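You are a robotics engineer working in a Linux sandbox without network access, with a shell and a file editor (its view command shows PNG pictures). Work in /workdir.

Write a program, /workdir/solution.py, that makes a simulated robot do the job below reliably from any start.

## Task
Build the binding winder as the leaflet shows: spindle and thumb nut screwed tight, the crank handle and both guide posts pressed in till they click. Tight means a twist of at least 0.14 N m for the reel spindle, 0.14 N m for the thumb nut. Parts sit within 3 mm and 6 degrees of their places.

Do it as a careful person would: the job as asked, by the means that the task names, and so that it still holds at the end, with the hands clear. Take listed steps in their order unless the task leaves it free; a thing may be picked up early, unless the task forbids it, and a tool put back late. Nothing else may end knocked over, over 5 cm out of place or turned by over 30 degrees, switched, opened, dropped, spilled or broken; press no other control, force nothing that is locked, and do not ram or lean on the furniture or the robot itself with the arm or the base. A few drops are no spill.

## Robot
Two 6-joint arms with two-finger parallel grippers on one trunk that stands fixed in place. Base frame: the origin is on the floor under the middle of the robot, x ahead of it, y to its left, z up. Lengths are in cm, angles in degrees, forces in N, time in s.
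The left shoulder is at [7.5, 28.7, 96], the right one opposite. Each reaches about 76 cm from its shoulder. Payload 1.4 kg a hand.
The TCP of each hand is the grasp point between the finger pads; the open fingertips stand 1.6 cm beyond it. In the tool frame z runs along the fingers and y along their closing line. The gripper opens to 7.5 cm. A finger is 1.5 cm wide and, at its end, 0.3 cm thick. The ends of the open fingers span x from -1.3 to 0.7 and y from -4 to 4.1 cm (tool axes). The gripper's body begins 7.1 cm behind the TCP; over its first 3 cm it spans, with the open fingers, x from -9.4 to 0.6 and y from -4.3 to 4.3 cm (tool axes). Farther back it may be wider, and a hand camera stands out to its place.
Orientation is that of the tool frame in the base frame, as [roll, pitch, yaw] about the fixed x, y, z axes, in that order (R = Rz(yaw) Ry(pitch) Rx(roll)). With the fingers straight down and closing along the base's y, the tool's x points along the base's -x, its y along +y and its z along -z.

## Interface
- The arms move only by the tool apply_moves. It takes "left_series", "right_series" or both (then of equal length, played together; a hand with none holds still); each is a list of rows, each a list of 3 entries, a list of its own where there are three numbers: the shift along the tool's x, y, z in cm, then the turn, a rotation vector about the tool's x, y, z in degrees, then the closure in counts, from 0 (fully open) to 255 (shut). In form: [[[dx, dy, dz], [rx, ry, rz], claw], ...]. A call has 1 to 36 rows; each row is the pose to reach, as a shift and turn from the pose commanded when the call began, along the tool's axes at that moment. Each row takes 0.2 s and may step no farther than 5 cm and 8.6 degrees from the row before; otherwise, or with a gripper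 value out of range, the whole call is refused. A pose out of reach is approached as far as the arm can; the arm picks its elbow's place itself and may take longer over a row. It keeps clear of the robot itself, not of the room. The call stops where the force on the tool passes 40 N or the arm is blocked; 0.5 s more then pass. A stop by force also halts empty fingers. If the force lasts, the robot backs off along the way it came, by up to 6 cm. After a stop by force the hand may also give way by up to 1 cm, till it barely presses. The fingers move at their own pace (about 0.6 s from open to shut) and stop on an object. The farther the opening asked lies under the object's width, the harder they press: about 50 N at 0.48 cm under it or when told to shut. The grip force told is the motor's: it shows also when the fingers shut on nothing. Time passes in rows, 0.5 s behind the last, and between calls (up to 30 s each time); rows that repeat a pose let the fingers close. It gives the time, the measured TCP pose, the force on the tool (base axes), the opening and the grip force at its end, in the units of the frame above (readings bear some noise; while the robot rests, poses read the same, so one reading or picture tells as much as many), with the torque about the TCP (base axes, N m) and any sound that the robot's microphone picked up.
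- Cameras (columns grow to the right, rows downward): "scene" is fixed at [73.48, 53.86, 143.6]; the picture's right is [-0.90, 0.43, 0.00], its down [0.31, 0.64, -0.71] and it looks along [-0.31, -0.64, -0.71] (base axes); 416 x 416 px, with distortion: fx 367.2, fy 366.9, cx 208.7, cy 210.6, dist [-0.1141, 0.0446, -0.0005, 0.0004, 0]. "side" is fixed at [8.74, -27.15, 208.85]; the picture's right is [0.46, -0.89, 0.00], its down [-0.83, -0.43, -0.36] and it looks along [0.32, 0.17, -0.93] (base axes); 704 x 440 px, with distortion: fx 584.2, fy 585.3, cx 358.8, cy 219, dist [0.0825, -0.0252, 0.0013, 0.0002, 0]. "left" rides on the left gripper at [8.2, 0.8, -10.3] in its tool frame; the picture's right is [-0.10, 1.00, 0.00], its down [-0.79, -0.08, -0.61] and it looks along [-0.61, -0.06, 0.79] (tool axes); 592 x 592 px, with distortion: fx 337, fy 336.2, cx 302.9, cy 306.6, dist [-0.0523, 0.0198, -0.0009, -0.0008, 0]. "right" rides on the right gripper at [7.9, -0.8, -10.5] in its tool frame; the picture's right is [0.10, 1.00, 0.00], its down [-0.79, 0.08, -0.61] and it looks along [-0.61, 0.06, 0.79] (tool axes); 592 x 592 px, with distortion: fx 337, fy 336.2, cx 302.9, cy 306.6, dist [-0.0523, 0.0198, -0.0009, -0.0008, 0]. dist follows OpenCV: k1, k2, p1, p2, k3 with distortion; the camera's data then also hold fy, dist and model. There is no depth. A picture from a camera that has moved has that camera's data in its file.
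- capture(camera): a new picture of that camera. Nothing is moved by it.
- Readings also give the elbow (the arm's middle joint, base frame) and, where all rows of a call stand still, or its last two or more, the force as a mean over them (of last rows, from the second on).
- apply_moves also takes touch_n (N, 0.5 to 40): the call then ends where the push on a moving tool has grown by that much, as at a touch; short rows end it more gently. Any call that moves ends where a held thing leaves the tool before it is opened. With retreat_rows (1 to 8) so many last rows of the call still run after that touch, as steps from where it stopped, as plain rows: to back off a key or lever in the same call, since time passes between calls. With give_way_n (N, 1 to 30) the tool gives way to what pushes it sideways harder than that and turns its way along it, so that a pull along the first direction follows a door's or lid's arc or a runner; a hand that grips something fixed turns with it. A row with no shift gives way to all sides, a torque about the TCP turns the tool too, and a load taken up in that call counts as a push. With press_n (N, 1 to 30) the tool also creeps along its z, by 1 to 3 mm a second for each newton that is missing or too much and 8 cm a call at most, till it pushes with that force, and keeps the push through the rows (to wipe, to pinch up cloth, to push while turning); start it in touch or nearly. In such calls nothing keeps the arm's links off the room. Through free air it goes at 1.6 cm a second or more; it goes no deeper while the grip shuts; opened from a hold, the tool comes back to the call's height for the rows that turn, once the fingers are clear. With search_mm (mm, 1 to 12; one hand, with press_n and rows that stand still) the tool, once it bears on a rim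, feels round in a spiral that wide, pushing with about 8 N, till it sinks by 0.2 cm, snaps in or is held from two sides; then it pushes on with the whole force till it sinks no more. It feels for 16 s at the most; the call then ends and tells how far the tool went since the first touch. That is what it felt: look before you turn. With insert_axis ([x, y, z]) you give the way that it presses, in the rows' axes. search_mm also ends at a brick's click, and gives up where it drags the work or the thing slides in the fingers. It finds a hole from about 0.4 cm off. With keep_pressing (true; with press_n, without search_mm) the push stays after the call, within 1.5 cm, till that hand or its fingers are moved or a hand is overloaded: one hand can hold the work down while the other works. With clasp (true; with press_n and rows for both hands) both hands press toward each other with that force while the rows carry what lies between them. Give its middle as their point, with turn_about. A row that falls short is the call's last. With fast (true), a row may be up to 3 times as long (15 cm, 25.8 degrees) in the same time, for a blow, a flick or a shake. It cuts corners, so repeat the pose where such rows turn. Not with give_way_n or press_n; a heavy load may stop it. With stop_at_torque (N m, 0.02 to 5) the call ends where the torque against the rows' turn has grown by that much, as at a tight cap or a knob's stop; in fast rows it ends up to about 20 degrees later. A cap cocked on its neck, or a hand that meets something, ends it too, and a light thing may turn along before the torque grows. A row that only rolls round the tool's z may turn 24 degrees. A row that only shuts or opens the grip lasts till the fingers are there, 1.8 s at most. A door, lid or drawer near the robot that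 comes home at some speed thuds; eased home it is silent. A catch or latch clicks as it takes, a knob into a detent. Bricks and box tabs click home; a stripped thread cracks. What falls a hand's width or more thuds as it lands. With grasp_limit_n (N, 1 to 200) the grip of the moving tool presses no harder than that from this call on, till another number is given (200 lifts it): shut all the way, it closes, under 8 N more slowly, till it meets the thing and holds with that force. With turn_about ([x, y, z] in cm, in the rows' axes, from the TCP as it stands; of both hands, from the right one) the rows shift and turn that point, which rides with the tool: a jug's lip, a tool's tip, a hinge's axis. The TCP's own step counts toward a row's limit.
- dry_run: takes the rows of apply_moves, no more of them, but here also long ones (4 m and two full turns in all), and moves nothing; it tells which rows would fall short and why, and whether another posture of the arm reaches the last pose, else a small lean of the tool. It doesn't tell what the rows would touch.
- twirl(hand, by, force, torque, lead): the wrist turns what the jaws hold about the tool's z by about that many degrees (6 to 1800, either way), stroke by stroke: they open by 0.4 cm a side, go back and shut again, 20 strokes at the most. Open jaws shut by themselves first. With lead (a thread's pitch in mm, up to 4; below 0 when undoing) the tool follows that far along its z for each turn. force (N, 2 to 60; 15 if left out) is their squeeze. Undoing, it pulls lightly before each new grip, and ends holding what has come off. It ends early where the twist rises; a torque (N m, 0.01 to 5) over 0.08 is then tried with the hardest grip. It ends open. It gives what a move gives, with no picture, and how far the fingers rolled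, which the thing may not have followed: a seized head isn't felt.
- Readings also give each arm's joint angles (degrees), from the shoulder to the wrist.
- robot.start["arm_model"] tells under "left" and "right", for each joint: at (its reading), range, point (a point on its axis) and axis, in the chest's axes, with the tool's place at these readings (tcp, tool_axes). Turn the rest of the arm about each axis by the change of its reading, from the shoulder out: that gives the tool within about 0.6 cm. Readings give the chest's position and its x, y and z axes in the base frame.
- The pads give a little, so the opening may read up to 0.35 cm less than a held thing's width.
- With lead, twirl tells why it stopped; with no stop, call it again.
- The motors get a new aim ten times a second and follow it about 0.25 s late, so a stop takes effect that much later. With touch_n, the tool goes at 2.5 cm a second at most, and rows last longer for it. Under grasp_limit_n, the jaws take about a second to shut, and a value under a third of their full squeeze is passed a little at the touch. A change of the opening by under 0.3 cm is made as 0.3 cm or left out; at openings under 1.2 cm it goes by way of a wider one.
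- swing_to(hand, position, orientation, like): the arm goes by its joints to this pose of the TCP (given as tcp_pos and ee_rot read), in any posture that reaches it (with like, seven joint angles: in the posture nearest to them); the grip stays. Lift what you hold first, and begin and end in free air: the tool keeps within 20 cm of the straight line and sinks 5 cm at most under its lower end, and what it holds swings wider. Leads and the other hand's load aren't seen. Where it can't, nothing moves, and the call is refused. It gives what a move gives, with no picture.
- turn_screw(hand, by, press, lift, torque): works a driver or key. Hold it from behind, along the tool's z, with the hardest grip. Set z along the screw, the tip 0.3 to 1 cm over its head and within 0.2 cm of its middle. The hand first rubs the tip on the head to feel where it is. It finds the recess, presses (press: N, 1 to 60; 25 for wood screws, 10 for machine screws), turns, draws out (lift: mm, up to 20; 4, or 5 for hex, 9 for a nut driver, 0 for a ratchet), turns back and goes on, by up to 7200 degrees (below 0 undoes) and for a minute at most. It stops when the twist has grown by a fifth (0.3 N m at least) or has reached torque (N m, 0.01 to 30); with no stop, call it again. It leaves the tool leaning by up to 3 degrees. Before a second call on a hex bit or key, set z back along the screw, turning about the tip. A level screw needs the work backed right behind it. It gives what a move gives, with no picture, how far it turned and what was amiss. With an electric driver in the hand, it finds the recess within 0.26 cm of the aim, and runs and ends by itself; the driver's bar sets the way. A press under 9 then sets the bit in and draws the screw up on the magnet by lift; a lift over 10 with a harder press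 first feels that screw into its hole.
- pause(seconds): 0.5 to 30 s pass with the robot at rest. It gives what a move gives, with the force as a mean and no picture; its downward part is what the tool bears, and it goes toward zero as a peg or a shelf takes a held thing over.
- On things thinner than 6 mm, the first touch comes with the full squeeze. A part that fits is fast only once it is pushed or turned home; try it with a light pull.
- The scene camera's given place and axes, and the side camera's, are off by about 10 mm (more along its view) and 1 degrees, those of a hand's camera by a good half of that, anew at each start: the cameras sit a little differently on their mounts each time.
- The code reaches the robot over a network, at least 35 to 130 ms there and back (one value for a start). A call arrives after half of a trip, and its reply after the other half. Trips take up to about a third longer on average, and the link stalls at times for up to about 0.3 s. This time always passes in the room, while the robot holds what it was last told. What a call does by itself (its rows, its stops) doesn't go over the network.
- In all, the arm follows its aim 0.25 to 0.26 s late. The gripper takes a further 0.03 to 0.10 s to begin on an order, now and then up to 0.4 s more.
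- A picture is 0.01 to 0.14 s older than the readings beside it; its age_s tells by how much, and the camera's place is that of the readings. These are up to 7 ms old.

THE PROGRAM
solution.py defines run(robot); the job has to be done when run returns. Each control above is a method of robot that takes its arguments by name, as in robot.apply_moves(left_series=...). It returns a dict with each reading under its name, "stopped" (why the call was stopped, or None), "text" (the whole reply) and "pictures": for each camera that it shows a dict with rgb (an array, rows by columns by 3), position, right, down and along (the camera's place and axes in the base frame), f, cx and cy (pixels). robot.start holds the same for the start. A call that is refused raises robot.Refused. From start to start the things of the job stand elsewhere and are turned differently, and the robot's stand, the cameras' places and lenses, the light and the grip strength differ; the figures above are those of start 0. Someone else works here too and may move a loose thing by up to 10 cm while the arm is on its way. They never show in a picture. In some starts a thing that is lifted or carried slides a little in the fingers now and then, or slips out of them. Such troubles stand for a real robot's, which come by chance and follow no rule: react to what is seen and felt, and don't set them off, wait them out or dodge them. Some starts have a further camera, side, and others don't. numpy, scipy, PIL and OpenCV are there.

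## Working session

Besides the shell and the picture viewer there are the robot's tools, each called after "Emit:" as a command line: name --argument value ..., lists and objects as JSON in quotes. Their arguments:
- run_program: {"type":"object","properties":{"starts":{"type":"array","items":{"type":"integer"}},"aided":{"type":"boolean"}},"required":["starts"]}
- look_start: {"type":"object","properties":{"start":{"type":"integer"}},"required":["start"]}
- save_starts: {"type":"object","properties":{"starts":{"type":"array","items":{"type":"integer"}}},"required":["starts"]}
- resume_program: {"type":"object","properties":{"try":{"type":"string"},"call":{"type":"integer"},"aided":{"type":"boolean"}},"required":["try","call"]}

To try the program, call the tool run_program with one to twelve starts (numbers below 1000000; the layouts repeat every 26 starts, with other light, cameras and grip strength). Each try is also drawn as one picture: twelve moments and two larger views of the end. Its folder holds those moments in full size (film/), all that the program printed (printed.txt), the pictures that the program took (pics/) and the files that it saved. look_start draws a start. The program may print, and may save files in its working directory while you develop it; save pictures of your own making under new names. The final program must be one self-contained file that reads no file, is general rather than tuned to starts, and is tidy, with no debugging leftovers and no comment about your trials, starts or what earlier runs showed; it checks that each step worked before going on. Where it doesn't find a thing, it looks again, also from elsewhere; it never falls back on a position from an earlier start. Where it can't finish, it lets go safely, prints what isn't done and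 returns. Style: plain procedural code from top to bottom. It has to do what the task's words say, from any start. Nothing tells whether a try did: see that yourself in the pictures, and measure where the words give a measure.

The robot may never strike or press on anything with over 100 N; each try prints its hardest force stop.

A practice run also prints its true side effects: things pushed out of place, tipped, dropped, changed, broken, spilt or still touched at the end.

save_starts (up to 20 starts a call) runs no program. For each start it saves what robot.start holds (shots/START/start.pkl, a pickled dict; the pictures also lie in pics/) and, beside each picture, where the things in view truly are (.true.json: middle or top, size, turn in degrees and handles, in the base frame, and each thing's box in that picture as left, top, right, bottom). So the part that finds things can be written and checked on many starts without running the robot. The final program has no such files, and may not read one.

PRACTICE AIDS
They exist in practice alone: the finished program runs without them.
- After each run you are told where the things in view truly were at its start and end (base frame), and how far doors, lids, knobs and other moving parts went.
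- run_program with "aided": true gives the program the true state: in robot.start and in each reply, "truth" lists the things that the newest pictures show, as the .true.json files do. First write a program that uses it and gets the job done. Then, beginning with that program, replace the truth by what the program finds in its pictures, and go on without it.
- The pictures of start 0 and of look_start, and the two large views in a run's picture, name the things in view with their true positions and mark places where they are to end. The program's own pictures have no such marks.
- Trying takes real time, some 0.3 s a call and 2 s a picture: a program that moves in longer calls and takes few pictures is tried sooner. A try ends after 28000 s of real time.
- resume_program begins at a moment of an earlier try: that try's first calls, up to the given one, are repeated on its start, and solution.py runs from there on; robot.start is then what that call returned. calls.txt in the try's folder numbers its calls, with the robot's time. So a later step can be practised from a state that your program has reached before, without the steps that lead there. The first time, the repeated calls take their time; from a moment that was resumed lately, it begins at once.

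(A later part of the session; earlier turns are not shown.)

```bash
cd /workdir; sed -n 1,560p final.py
```

```text
"""Builds the binding winder: spindle, spacer, flanges, roll, nut, crank handle and guide posts.

Lengths are in cm, angles in degrees. The grid of the cutting mat is the reference for everything:
each hand picture is located on it, which also calibrates the arm that carries the camera.
"""
from contextlib import suppress
from itertools import product
from types import SimpleNamespace

import cv2
import numpy as np
from scipy.ndimage import binary_fill_holes, binary_opening, gaussian_filter, map_coordinates, maximum_filter, white_tophat
from scipy.optimize import least_squares
from scipy.spatial import ConvexHull, cKDTree
from scipy.spatial.transform import Rotation

HANDS = ("left", "right")
OTHER = {"left": "right", "right": "left"}
SIDE = {"left": 1, "right": -1}
UP = np.array([0.0, 0.0, 1.0])
MAT_Z = 74.3
MAT_HALF = np.array([18.5, 38.0])
CELL = 2.54

world = SimpleNamespace()


class Trouble(Exception):
    """A step did not work."""


# ---------------------------------------------------------------- poses

def spin(axis, angle):
    """Rotation matrices about the x, y or z axis."""
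    a = np.radians(np.asarray(angle, float))
    R = np.zeros(a.shape + (3, 3))
    i, j = (axis + 1) % 3, (axis + 2) % 3
    R[..., axis, axis] = 1
    R[..., i, i] = R[..., j, j] = np.cos(a)
    R[..., j, i] = np.sin(a)
    R[..., i, j] = -np.sin(a)
    return R


def rot(vector):
    return Rotation.from_rotvec(np.asarray(vector, float), degrees=True).as_matrix()


def rotvec(R):
    return Rotation.from_matrix(R).as_rotvec(degrees=True)


def pose(p=(0, 0, 0), R=np.eye(3)):
    p, R = np.asarray(p, float), np.asarray(R, float)
    T = np.zeros(np.broadcast_shapes(p.shape[:-1], R.shape[:-2]) + (4, 4))
    T[..., :3, :3], T[..., :3, 3], T[..., 3, 3] = R, p, 1
    return T


def inv(T):
    return np.linalg.inv(T)


def carry(T, points):
    return np.asarray(points, float) @ np.swapaxes(T[..., :3, :3], -1, -2) + (T[:3, 3] if T.ndim == 2 else T[..., None, :3, 3])


def shifted(T, by):
    return pose(by) @ T


def nudged(T, d):
    """T turned about its own origin by d[:3] and shifted by d[3:], both in world axes."""
    return pose(T[..., :3, 3] + d[..., 3:], rot(d[..., :3]) @ T[..., :3, :3])


def gap_between(A, B):
    """The nudge that takes B to A."""
    turn = A[..., :3, :3] @ np.swapaxes(B[..., :3, :3], -1, -2)
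    return np.concatenate([rotvec(turn.reshape(-1, 3, 3)).reshape(turn.shape[:-1]), A[..., :3, 3] - B[..., :3, 3]], -1)


def turned(T, point, vector):
    return pose(point, rot(vector)) @ pose(-np.asarray(point, float)) @ T


def norm(v):
    return np.linalg.norm(v, axis=-1)


def unit(v):
    return v / np.maximum(norm(v), 1e-9)[..., None]


def wrap(angle):
    return (angle + 180) % 360 - 180


def heading(v):
    return np.degrees(np.arctan2(v[..., 1], v[..., 0]))


def tilt(T):
    return np.degrees(np.arccos(np.clip(T[2, 2], -1, 1)))


def tool_axes(azimuth, pitch):
    """Fingers leaning by pitch from straight down toward azimuth, closing along a level line."""
    return spin(2, azimuth) @ spin(1, 180 - np.asarray(pitch, float))


# ---------------------------------------------------------------- the arms

# The error model of an arm: joint offsets, sag per N m, play, shoulder mount, camera mount.
ERROR_MEAN = np.array([0, 0, 0, 0, 0, 0, 0, .05, .05, .5, .55, .03, -.16, -.06, -.03, -.04, -.1, -.1,
                       0, -.8, 0, 0, 0, -.3, 0, 0, 0, 0, 0, 0])
ERROR_SPREAD = np.array([.01, .6, 1, 2.5, 1.2, 2.5, .001, .02, .06, .12, .15, .03, .03, .02, .02, .02, .03, .03,
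                         .5, .6, 1.2, 2, 2, .5, .7, .7, .7, .6, .6, .6])
JOINT_NOISE = np.array([.07, .04, .04, .06, .07, .07])
LAG_MEAN = np.array([1, 1, 1, 1, 1, 1, 0, 0, -.15, 0, 0, 0, 0, -.01, 0, -.4, -.85, 0, .4])
LAG_SPREAD = np.array([.2, .1, .15, .15, .15, .2, .05, .15, .15, .15, .1, .1, 0, .02, .02, .3, .3, 0, .4])
RIPPLE = np.array([.12, .16, .26, .22, .14, .17])
STIFFNESS = np.radians([80, 80, 80, 10, 10, 10])


def shoulder(hand):
    return np.array([6.0, 30.0 * SIDE[hand], 96.0])


def chain(hand, q):
    """Tool poses, points on the joints' axes and those axes, for joint angles q."""
    q = np.asarray(q, float)
    A = spin(2, q[..., 0])
    B = A @ spin(1, q[..., 1])
    C = B @ spin(1, q[..., 2] - 90)
    D = C @ spin(1, q[..., 3])
    E = D @ spin(2, q[..., 4])
    R = E @ spin(0, q[..., 5]) @ spin(1, 90)
    top = shoulder(hand) + 2 * A[..., 0]
    elbow = top + 26.4 * B[..., 2]
    wrist = elbow + C @ [24.5, 0, 6]
    neck = wrist + 7.4 * D[..., 0]
    points = np.stack([top - 2 * A[..., 0], top, elbow, wrist, neck, neck], -2)
    axes = np.stack([A[..., 2], A[..., 1], A[..., 1], A[..., 1], D[..., 2], E[..., 0]], -2)
    return pose(neck + R @ [4.4, 0, 16.635], R), points, axes


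def solve(hand, T):
    """Joint angles for tool poses, and how many degrees are left to the nearest limit."""
    R = T[..., :3, :3]
    w = T[..., :3, 3] - R @ [4.4, 0, 16.635] - shoulder(hand)
    q1 = heading(w)
    M = spin(2, -q1) @ R
    z, x = M[..., 2], M[..., 0]
    dip = np.arctan2(-z[..., 2], z[..., 0])
    dip = np.where(dip < -np.pi / 2, dip + 2 * np.pi, dip)
    out, high = norm(w[..., :2]) - 2 - 7.4 * np.cos(dip), w[..., 2] + 7.4 * np.sin(dip)
    span = np.hypot(out, high)
    bend = np.arccos(np.clip((span ** 2 - 26.4 ** 2 - 25.224 ** 2) / (2 * 26.4 * 25.224), -1, 1))
    q2 = np.degrees(np.arctan2(out, high) - np.arctan2(25.224 * np.sin(bend), 26.4 + 25.224 * np.cos(bend)))
    q3 = np.degrees(bend) + 13.76
    x0 = np.stack([-np.sin(dip), 0 * dip, -np.cos(dip)], -1)
    roll = np.arctan2((x * np.cross(z, x0)).sum(-1), (x * x0).sum(-1))
    q = np.stack([q1, q2, q3, np.degrees(dip) + 90 - q2 - q3, np.degrees(np.arcsin(np.clip(z[..., 1], -1, 1))), np.degrees(roll)], -1)
    room = np.min([(51.5 - span) * 5, 165 - q3, 88 - abs(q[..., 3]), 75 - abs(q[..., 4]), 118 - abs(q[..., 5]), 100 - abs(q1), q2 + 45], axis=0)
    return q, room


def jacobian(hand, q, point=None):
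    """Turn (degrees) and shift (cm) of a point on the tool per degree of each joint."""
    T, points, axes = chain(hand, q)
    point = T[:3, 3] if point is None else point
    return np.vstack([axes.T, np.radians(np.cross(axes, point - points)).T])


def weight_torques(hand, q):
    """Roughly what gravity asks of each joint, in N m."""
    T, points, axes = chain(hand, q)
    hand_mass = T[..., :3, 3] - T[..., :3, :3] @ [2.4, 0, 7.6]
    places = np.stack([points[..., 2, :], points[..., 3, :], hand_mass], -2)
    beyond = np.array([[0, 0, 0], [1.2, 1.1, 1], [0, 1.1, 1], [0, 0, 1], [0, 0, 1], [0, 0, 1]])
    levers = beyond @ places - beyond.sum(1)[:, None] * points
    return -0.098 * (np.cross(levers, UP) * axes).sum(-1)


def true_tool(hand, q, side, x):
    """Where the tool really is at joint readings q, with the play taken up to that side."""
    T = chain(hand, q + x[..., :6] + x[..., 6:12] * weight_torques(hand, q) + x[..., 12:18] * side)[0]
    return shoulder_error(hand, x) @ T


def shoulder_error(hand, x):
    return pose(shoulder(hand) + x[..., 21:24], rot(x[..., 18:21])) @ pose(-shoulder(hand))


def camera_mount(hand, x):
    return nudged(world.arm[hand].mount, x[..., 24:30])


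def joints_for(hand, T):
    """The joint readings at which the tool really is at T, and the room left to the limits."""
    x = world.arm[hand].error
    q, room = solve(hand, inv(shoulder_error(hand, x)) @ T)
    q = q - x[:6] - x[6:12] * weight_torques(hand, q)
    return q, np.minimum(room, np.minimum(118 - abs(q[..., 5]), 88 - abs(q[..., 3])))


def tool(hand):
    arm = world.arm[hand]
    return true_tool(hand, arm.q + arm.slack, arm.side, arm.error)


def read_pose(reply, hand):
    return pose(reply[hand + "_tcp_pos"], Rotation.from_euler("xyz", reply[hand + "_ee_rot"], degrees=True).as_matrix())


def read_joints(reply, hand):
    """The joint readings, sharpened by the finer reading of the tool's place."""
    q = (np.array(reply[hand + "_joint angles"])[[0, 1, 3, 4, 5, 6]] - [0, 0, 0, 0, 90, 0])
    q = q * [-SIDE[hand], 1, 1, 1, SIDE[hand], -SIDE[hand]]
    weight = 1 / np.array([.035] * 3 + [.006] * 3)
    A = np.vstack([jacobian(hand, q) * weight[:, None], np.eye(6) / .03])
    b = np.r_[gap_between(read_pose(reply, hand), chain(hand, q)[0]) * weight, np.zeros(6)]
    return q + np.linalg.lstsq(A, b, rcond=None)[0]


def take_readings(reply):
    for hand, arm in world.arm.items():
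        if hand + "_tcp_pos" in reply:
            q = read_joints(reply, hand)
            arm.side = np.clip(arm.side + (q - arm.q) / .17, -1, 1)
            arm.slack = arm.slack * np.exp(-np.abs(q - arm.q) / [1, 6, 6, 6, 1, 1])
            arm.q, arm.gap = q, reply[hand + "_finger_gap"]
            arm.force = np.array(reply[hand + "_force"])
    world.reply = reply


def wake(robot):
    world.robot, world.arm, world.arms_apart = robot, {}, 5.8
    for hand in HANDS:
        T, q = read_pose(robot.start, hand), read_joints(robot.start, hand)
        world.arm[hand] = SimpleNamespace(
            q=q, aim=q.copy(), side=np.zeros(6), slack=np.zeros(6), lead=np.zeros(6),
            lag=LAG_MEAN.copy(), lag_spread=np.diag(LAG_SPREAD ** 2), opening=7.5, held=None, hold=None, grip=None,
            error=ERROR_MEAN.copy(), spread=np.diag(ERROR_SPREAD ** 2), sights=[], shunned=[],
            mount=inv(T) @ make_view(robot.start["pictures"][hand]).T)
    take_readings(robot.start)


def push_terms(hand, q, point=None):
    """By how much each joint's aim must lie ahead per N of push at a point of the tool."""
    return np.degrees(jacobian(hand, q, point)[3:].T) / 100 / STIFFNESS[:, None]


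def lag_terms(hand, q, lead):
    """What makes the joints trail their aims: friction, bias, the arm's weight and that of the held part."""
    load = weight_torques(hand, q)
    friction = np.array([.31, .5, 1, .72, .63, .7]) + np.array([0, .085, 0, .15, .4, 0]) * np.abs(load)
    return np.column_stack([np.diag(lead * friction), np.eye(6), np.diag(load), push_terms(hand, q)[:, 2] * (world.arm[hand].held is not None)])


def learn_lag(hand, sliding):
    arm = world.arm[hand]
    H = lag_terms(hand, arm.q, arm.lead)[sliding]
    arm.lag_spread = arm.lag_spread + np.diag((LAG_SPREAD / 12) ** 2)
    gain = arm.lag_spread @ H.T @ np.linalg.inv(H @ arm.lag_spread @ H.T + np.diag(RIPPLE[sliding] ** 2))
    arm.lag = arm.lag + gain @ np.clip((arm.aim - arm.q)[sliding] - H @ arm.lag, -1, 1)
    arm.lag_spread = arm.lag_spread - gain @ H @ arm.lag_spread


def rest(hand):
    """Sets the arm's aim to where it is, which leaves no doubt about the aim."""
    arm = world.arm[hand]
    arm.aim, arm.lead, T = arm.q, np.zeros(6), chain(hand, arm.q)[0]
    with suppress(world.robot.Refused):
        take_readings(world.robot.swing_to(hand=hand, position=T[:3, 3].tolist(), like=world.reply[hand + "_joint angles"],
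                                           orientation=Rotation.from_matrix(T[:3, :3]).as_euler("xyz", degrees=True).tolist()))


def check_grips():
    """Notices when a part has slid to its thin end, or out of the fingers. If it has fallen, it is expected on the mat below."""
    for arm in world.arm.values():
        if arm.held and arm.gap < min(.85, arm.hold.width - .3):
            name, T = arm.held, place_of(arm.held)
            thin_end = next((cone for cone in form_of(name).cones if abs(2 * cone[0] - arm.gap) < .17), None)
            if thin_end is None:
                world.things[name], arm.held = shifted(T, (MAT_Z - T[2, 3]) * UP), None
                raise Trouble("the " + name + " slipped out of the fingers")
            arm.hold = SimpleNamespace(**{**vars(arm.hold), "width": 2 * thin_end[0], "height": np.mean(thin_end[2:4])})
            arm.grip = arm.grip @ pose((carry(inv(arm.grip), PAD)[2] - arm.hold.height) * UP)
            raise Trouble("the " + name + " slid to its thin end")


def send(hand, aims, openings, **options):
    """Plays joint aims, one per row."""
    arm = world.arm[hand]
    path, gaps = [arm.aim], [arm.opening]
    for aim, opening in zip(aims, np.broadcast_to(openings, len(aims))):
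        step = gap_between(chain(hand, aim)[0], chain(hand, path[-1])[0])
        count = int(max(norm(step[:3]) / 7.5, norm(step[3:]) / 4.3)) + 1
        path += list(np.linspace(path[-1], aim, count + 1)[1:])
        gaps += [opening] * count
    for first in range(1, len(path), 36):
        T = inv(chain(hand, arm.aim)[0]) @ chain(hand, path[first:first + 36])[0]
        rows = [[t[:3, 3].tolist(), rotvec(t[:3, :3]).tolist(), int(round(255 - 34 * np.clip(gap, 0, 7.5)))]
                for t, gap in zip(T, gaps[first:])]
        reply = world.robot.apply_moves(**{hand + "_series": rows}, **options)
        arm.aim, arm.opening = path[first + len(rows) - 1], gaps[first + len(rows) - 1]
        take_readings(reply)
        if "snap" in str(reply.get("heard")) and arm.held:
            world.clicked.add(arm.held)
        short = "out of reach" in reply["text"]
        crowded = "meet the other arm" in reply["text"]
        world.arms_apart += 1.5 * (crowded and world.arms_apart < 7)
        world.halted = reply["stopped"]
        if reply["stopped"]:
            world.arm[OTHER[hand]].aim = world.arm[OTHER[hand]].q
        if reply["stopped"] or short:
            rest(hand)
        check_grips()
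        if crowded and arm.held and not world.arm[OTHER[hand]].held:
            park(OTHER[hand])
        if reply["stopped"] or short:
            return False
    return True


def aims_for(hand, path, push=None):
    """Aims for a path of joint readings: ahead by the lag, and by what a push (N) needs."""
    arm, aims = world.arm[hand], []
    before = arm.q
    for q, force in zip(path, np.broadcast_to(0.0 if push is None else push, (len(path), 3))):
        arm.lead = np.clip(arm.lead * np.where(np.abs(q - before) > 1e-4, 1, .5) + (q - before) / .05, -1, 1)
        aims.append(q + lag_terms(hand, q, arm.lead) @ arm.lag + push_terms(hand, q) @ force)
        before = q
    return np.array(aims)


def drive(hand, path, opening=None, push=None):
    """Follows joint readings, one per row."""
    arm = world.arm[hand]
    start, side = arm.q, arm.side
    for step in np.diff(np.vstack([start, path]), axis=0):
        side = np.clip(side + step / .17, -1, 1)
    done = send(hand, aims_for(hand, path, push), arm.opening if opening is None else opening)
    arm.side = np.where(np.abs(path - start).max(0) > 1, side, arm.side)
    if done and push is None:
        learn_lag(hand, (np.abs(arm.lead) == 1) & (((arm.q - start) * arm.lead > .15) | ((path[-1] - arm.q) * arm.lead > 0)))
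    return done


def paced(hand, path, speed, ease=True):
    """The joint path in rows of at most speed cm, slowing down toward its end."""
    path = np.asarray(path)
    T = chain(hand, path)[0]
    steps = gap_between(T[1:], T[:-1])
    length = np.r_[0, np.cumsum(np.max([norm(steps[:, 3:]), norm(steps[:, :3]) / 2, np.abs(np.diff(path, axis=0)).max(1) / 2.5], axis=0) + 1e-9)]
    marks, step = [length[-1]], min(speed, .12) if ease else speed
    while marks[-1] - step > .3 * step:
        marks.append(marks[-1] - step)
        step = min(speed, step * 1.5, max(.6, .6 * marks[-1]))
    return np.column_stack([np.interp(marks[::-1], length, column) for column in path.T])


def line(A, B):
    """Poses along the straight way from A to B."""
    d = gap_between(B, A)
    count = int(max(norm(d[3:]), norm(d[:3]) / 3)) + 2
    return nudged(A, np.linspace(0, 1, count + 1)[:, None] * d)


def joint_path(hand, poses):
    """Joint readings along tool poses, starting from the present ones and allowing for the play."""
    arm = world.arm[hand]
    path, room = joints_for(hand, np.asarray(poses))
    if room[1:].min() < min(0, room[0]) - .2:
        raise Trouble("out of reach")
    side = arm.side
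    for i in range(1, len(path)):
        side = np.clip(side + (path[i] - path[i - 1] + (arm.error[12:18] * side + arm.slack) * -(i > 1)) / .17, -1, 1)
        path[i] -= arm.error[12:18] * side + arm.slack
    path[0] = arm.q
    return path


def glide(hand, goal, speed):
    """Takes the tool straight to a pose."""
    for _ in range(2):
        drive(hand, paced(hand, joint_path(hand, line(tool(hand), goal)), speed))
        if world.halted:
            break
        if norm(tool(hand)[:3, 3] - goal[:3, 3]) < 1.5:
            return
    raise Trouble("the " + hand + " hand is held back")


def set_fingers(hand, opening, force=None, rows=2):
    options = {} if force is None else {"grasp_limit_n": force}
    return send(hand, [world.arm[hand].aim] * rows, opening, **options)


def sinking(hand, point):
    """The way a point on the tool goes per cm that the shoulder alone lowers it, and the degrees that takes."""
    way = jacobian(hand, world.arm[hand].q, point)[3:, 1]
    return way / -way[2], -1 / way[2]


def home_in(hand, goal, point, tolerance=.05, high=0.0, height_tolerance=.2):
    """Brings the tool near a pose by small moves of few joints; what counts most is where the given point of it is sideways.

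    With high, it stops that far above, such that the shoulder alone will lower it onto the pose."""
    arm, local = world.arm[hand], carry(inv(goal), point)
    for attempt in range(12):
        here = carry(tool(hand), local)
        down = sinking(hand, here)[0]
        W = np.diag(1 / np.array([1.0, 1.0, 2.5, tolerance, tolerance, height_tolerance]))
        W[3:5, 5] = down[:2] / tolerance * (high > 0)
        miss = W @ np.r_[gap_between(goal, tool(hand))[:3], point - high * down - here]
        if max(norm(miss[:2]), abs(miss[2]), norm(miss[3:5]), abs(miss[5])) < 1 + attempt / 12:
            return
        J, best = W @ jacobian(hand, arm.q, here), (np.inf, None)
        for choice in range(1, 64):
            moving = (choice >> np.arange(6)) & 1
            A = J * moving
            step = np.linalg.solve(A.T @ A + np.eye(6) * .3, A.T @ miss)
            best = min(best, (((miss - A @ step) ** 2).sum() + .3 * (step ** 2).sum() + ((.6 * A * RIPPLE) ** 2).sum(), step), key=lambda b: b[0])
        step = best[1]
        step = step - arm.error[12:18] * (np.sign(step) - arm.side) * (step != 0)
        drive(hand, arm.q + np.outer([.5, .85, 1], step))
        if world.halted:
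            break
    if world.halted or norm(miss[3:5]) * tolerance > .4:
        raise Trouble("the " + hand + " hand does not get to its place")


# ---------------------------------------------------------------- shapes

def circle(radius, z, x=0.0, y=0.0, count=16):
    a = np.arange(count) * 2 * np.pi / count
    return np.column_stack([x + radius * np.cos(a), y + radius * np.sin(a), np.full(count, z)])


def corners(x, y, z):
    return np.array([[a, b, c] for a in x for b in y for c in z], float)


def hull(points):
    """A convex body: its faces' planes, its vertices and its bounding ball."""
    points = np.asarray(points, float)
    middle = (points.min(0) + points.max(0)) / 2
    return SimpleNamespace(planes=np.unique(ConvexHull(points).equations.round(5), axis=0), points=points,
                           middle=middle, radius=norm(points - middle).max())


def skin(body, spacing):
    """Points all over a convex body, about that far apart."""
    points = [body.points]
    for triangle in body.points[ConvexHull(body.points).simplices]:
        n = int(2 * norm(triangle - np.roll(triangle, 1, 0)).max() / spacing) + 1
        points.append(np.array([(i, j, n - i - j) for i in range(n + 1) for j in range(n + 1 - i)]) @ triangle / n)
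    points = np.vstack(points)
    return points[np.unique(np.round(points / spacing), axis=0, return_index=True)[1]]


def shape(cones=(), holes=(), box=None):
    """Cones are (r0, r1, z0, z1, x, y), holes (r, z, x, y); a box is its length, width and height."""
    cones = [tuple(c) + (0, 0)[:6 - len(c)] for c in cones]
    bodies = [hull(np.vstack([circle(r0, z0, x, y), circle(r1, z1, x, y)])) for r0, r1, z0, z1, x, y in cones]
    if box:
        bodies.append(hull(corners((-box[0] / 2, box[0] / 2), (-box[1] / 2, box[1] / 2), (0, box[2]))))
    rims = {(r, z, x, y) for r0, r1, z0, z1, x, y in cones for r, z in ((r0, z0), (r1, z1))}
    rims |= {tuple(h) + (0, 0)[:4 - len(h)] for h in holes}
    surface = np.vstack([skin(body, 1.5) for body in bodies])
    rough = np.unique(np.vstack([surface] + [body.points for body in bodies]), axis=0)
    return SimpleNamespace(cones=cones, rims=sorted(rims), box=box, bodies=bodies, top=rough[:, 2].max(), skin=surface, rough=rough,
                           weight=surface.mean(0) * UP)


BASE_TOP = 2.7
STUD = np.array([4.5, 0, BASE_TOP])
POST_HOLES = np.array([[-6.0, 2.5, BASE_TOP], [-10.0, -2.5, BASE_TOP]])
BLOCK_SEATS = np.array([[x, 0, .6] for x in (-4.2, 0, 4.2)])
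SOCKET = np.array([4.5, 0, 2.05])
SHAPES = {
    "base": shape([(.4, .4, BASE_TOP, 3.95, *STUD[:2]), (.4, .3, 3.95, 4.1, *STUD[:2])],
                  [(.37, BASE_TOP, *hole[:2]) for hole in POST_HOLES], (26, 13.6, BASE_TOP)),
    "block": shape([], [(.33, 1.8, *seat[:2]) for seat in BLOCK_SEATS], (13, 4.5, 1.8)),
    "spindle": shape([(1.8, 1.8, 0, 1.6), (1.8, 1.6, 1.6, 1.8), (.6, .6, 1.8, 10.7), (.32, .32, 10.7, 11.95)], [(.4, 0)]),
    "spacer": shape([(2, 2, 0, .9)], [(.62, .9), (.62, 0)]),
    "teal": shape([(5.6, 5.6, 0, .33), (1.5, 1.5, .33, 1.58)], [(.6, 1.58), (.6, 0)]),
    "roll": shape([(2.8, 2.8, 0, 5.8)], [(1.63, 5.8), (1.63, 0)]),
    "cream": shape([(1.5, 1.5, 0, .88), (5.62, 5.62, .88, 1.16), (1.35, 1.35, 1.16, 2.38), (.78, .78, 1.16, SOCKET[2], *SOCKET[:2])],
                   [(.6, 2.38), (.28, SOCKET[2], *SOCKET[:2])]),
    "socket": shape([(.78, .78, 1.16, SOCKET[2], *SOCKET[:2])], [(.28, SOCKET[2], *SOCKET[:2])]),
    "nut": shape([(1, 1, 0, .5), (1.45, 1.45, .5, 1.45)], [(.37, 1.45), (.37, 0)]),
    "crank": shape([(.15, .26, 0, .15), (.26, .26, .15, .75), (.7, .94, .75, 3.3), (.94, .58, 3.3, 3.63)]),
    "post": shape([(.35, .35, 0, 1.2), (.7, .7, 1.2, 10.65), (.7, .52, 10.65, 10.92)]),
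}
SHAPES["socket"].bodies = SHAPES["cream"].bodies

# One finger, with its pad at y = 0, and the rest of the hand; all in the tool frame.
FINGER = [hull([(-.6, 0, 1.55), (.55, 0, 1.55), (-.6, .3, 1.55), (.55, .3, 1.55), (-2.6, .9, -.8), (.6, .9, -.8),
                (-5.1, 0, -3.5), (-5.1, 2.3, -3.5), (-5.1, 0, -6.2), (-5.1, 3.0, -6.2), (.8, 0, -6.2), (.8, 3.0, -6.2), (.8, 2.6, -5)]),
          hull([(-5.1, y, z) for y in (0, 2.6) for z in (-3.5, -7.1)] + [(-9.4, y, z) for y in (0, 2.6) for z in (-5.3, -7.1)])]
FINGERS = {1: FINGER, -1: [hull(body.points * [1, -1, 1]) for body in FINGER]}
PALM = [hull(corners((-9.4, .8), (-4.4, 4.4), (-8.8, -6.2))),
        hull(np.vstack([circle(3.1, z, -4.4, count=8) for z in (-8.8, -20)])),
        hull(corners((-1.5, 7), (-1.2, 1.2), (-12.8, -12))),
        hull(corners((-1.1, 1.1), (-2.1, 2.1), (-1.1, 1.1)) @ spin(1, 37.6) + (8.4, 0, -12.2))]
FINGER_SKIN = np.vstack([skin(body, 1.2) for body in FINGER] + [body.points for body in FINGER])
PALM_SKIN = np.vstack([skin(body, spacing) for body, spacing in zip(PALM, (1.2, 1.6, 1.2, 1.2))] + [PALM[3].points])
PAD = np.array([0, 0, 1.0])
SIGHT_LINE = np.linspace([8, 0, -10.4], PAD, 12)[:-3]


def hand_bodies(T, gap, camera=True):
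    fingers = [(T @ pose((0, s * gap / 2, 0)), body) for s in (1, -1) for body in FINGERS[s]]
    return fingers + [(T, body) for body in PALM[:4 if camera else 2]]


def hand_skin(gap):
    finger = FINGER_SKIN + [0, gap / 2, 0]
    return np.vstack([finger, finger * [1, -1, 1], PALM_SKIN])


def blocked(points, eye, bodies, margin):
    """Which points lie behind one of the convex bodies, grown by margin, as seen from eye."""
    hidden = np.zeros(len(points), bool)
    way = unit(points - eye)
    for T, body in bodies:
        middle = carry(T, body.middle) - eye
        k = np.nonzero(~hidden & (middle @ middle - np.maximum(way @ middle, 0) ** 2 < (body.radius + .5) ** 2))[0]
        if len(k):
            normals = body.planes[:, :3] @ T[:3, :3].T
            near = (points[k] - T[:3, 3]) @ normals.T + body.planes[:, 3] - margin
            rate = (eye - points[k]) @ normals.T
            t = -near / np.where(np.abs(rate) < 1e-9, 1e-9, rate)
            hidden[k] = np.where(rate < 0, t, 0).max(1).clip(0) < np.where(rate >= 0, t, 1).min(1).clip(max=1)
    return hidden


def outline(form, eye, spacing):
    """Points on the edges of a shape as seen from eye, and the edges' directions; all in the shape's frame."""
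    points, ways = [], []

    def add_line(a, b):
        count = int(norm(b - a) / spacing) + 1
        points.append(a + np.outer((np.arange(count) + .5) / count, b - a))
        ways.append(np.tile(unit(b - a), (count, 1)))

    for r, z, x, y in form.rims:
        ring = circle(r, z, x, y, int(np.clip(6.3 * r / spacing, 10, 90)))
        points.append(ring)
        ways.append(np.cross(UP, ring - (x, y, z)) / r)
    for r0, r1, z0, z1, x, y in form.cones:
        level = eye[:2] - (x, y)
        edge_on = (r0 + (r1 - r0) * (eye[2] - z0) / (z1 - z0)) / max(norm(level), 1e-6)
        if abs(edge_on) < 1:
            for a in np.radians(heading(level)) + np.arccos(edge_on) * np.array([1, -1]):
```

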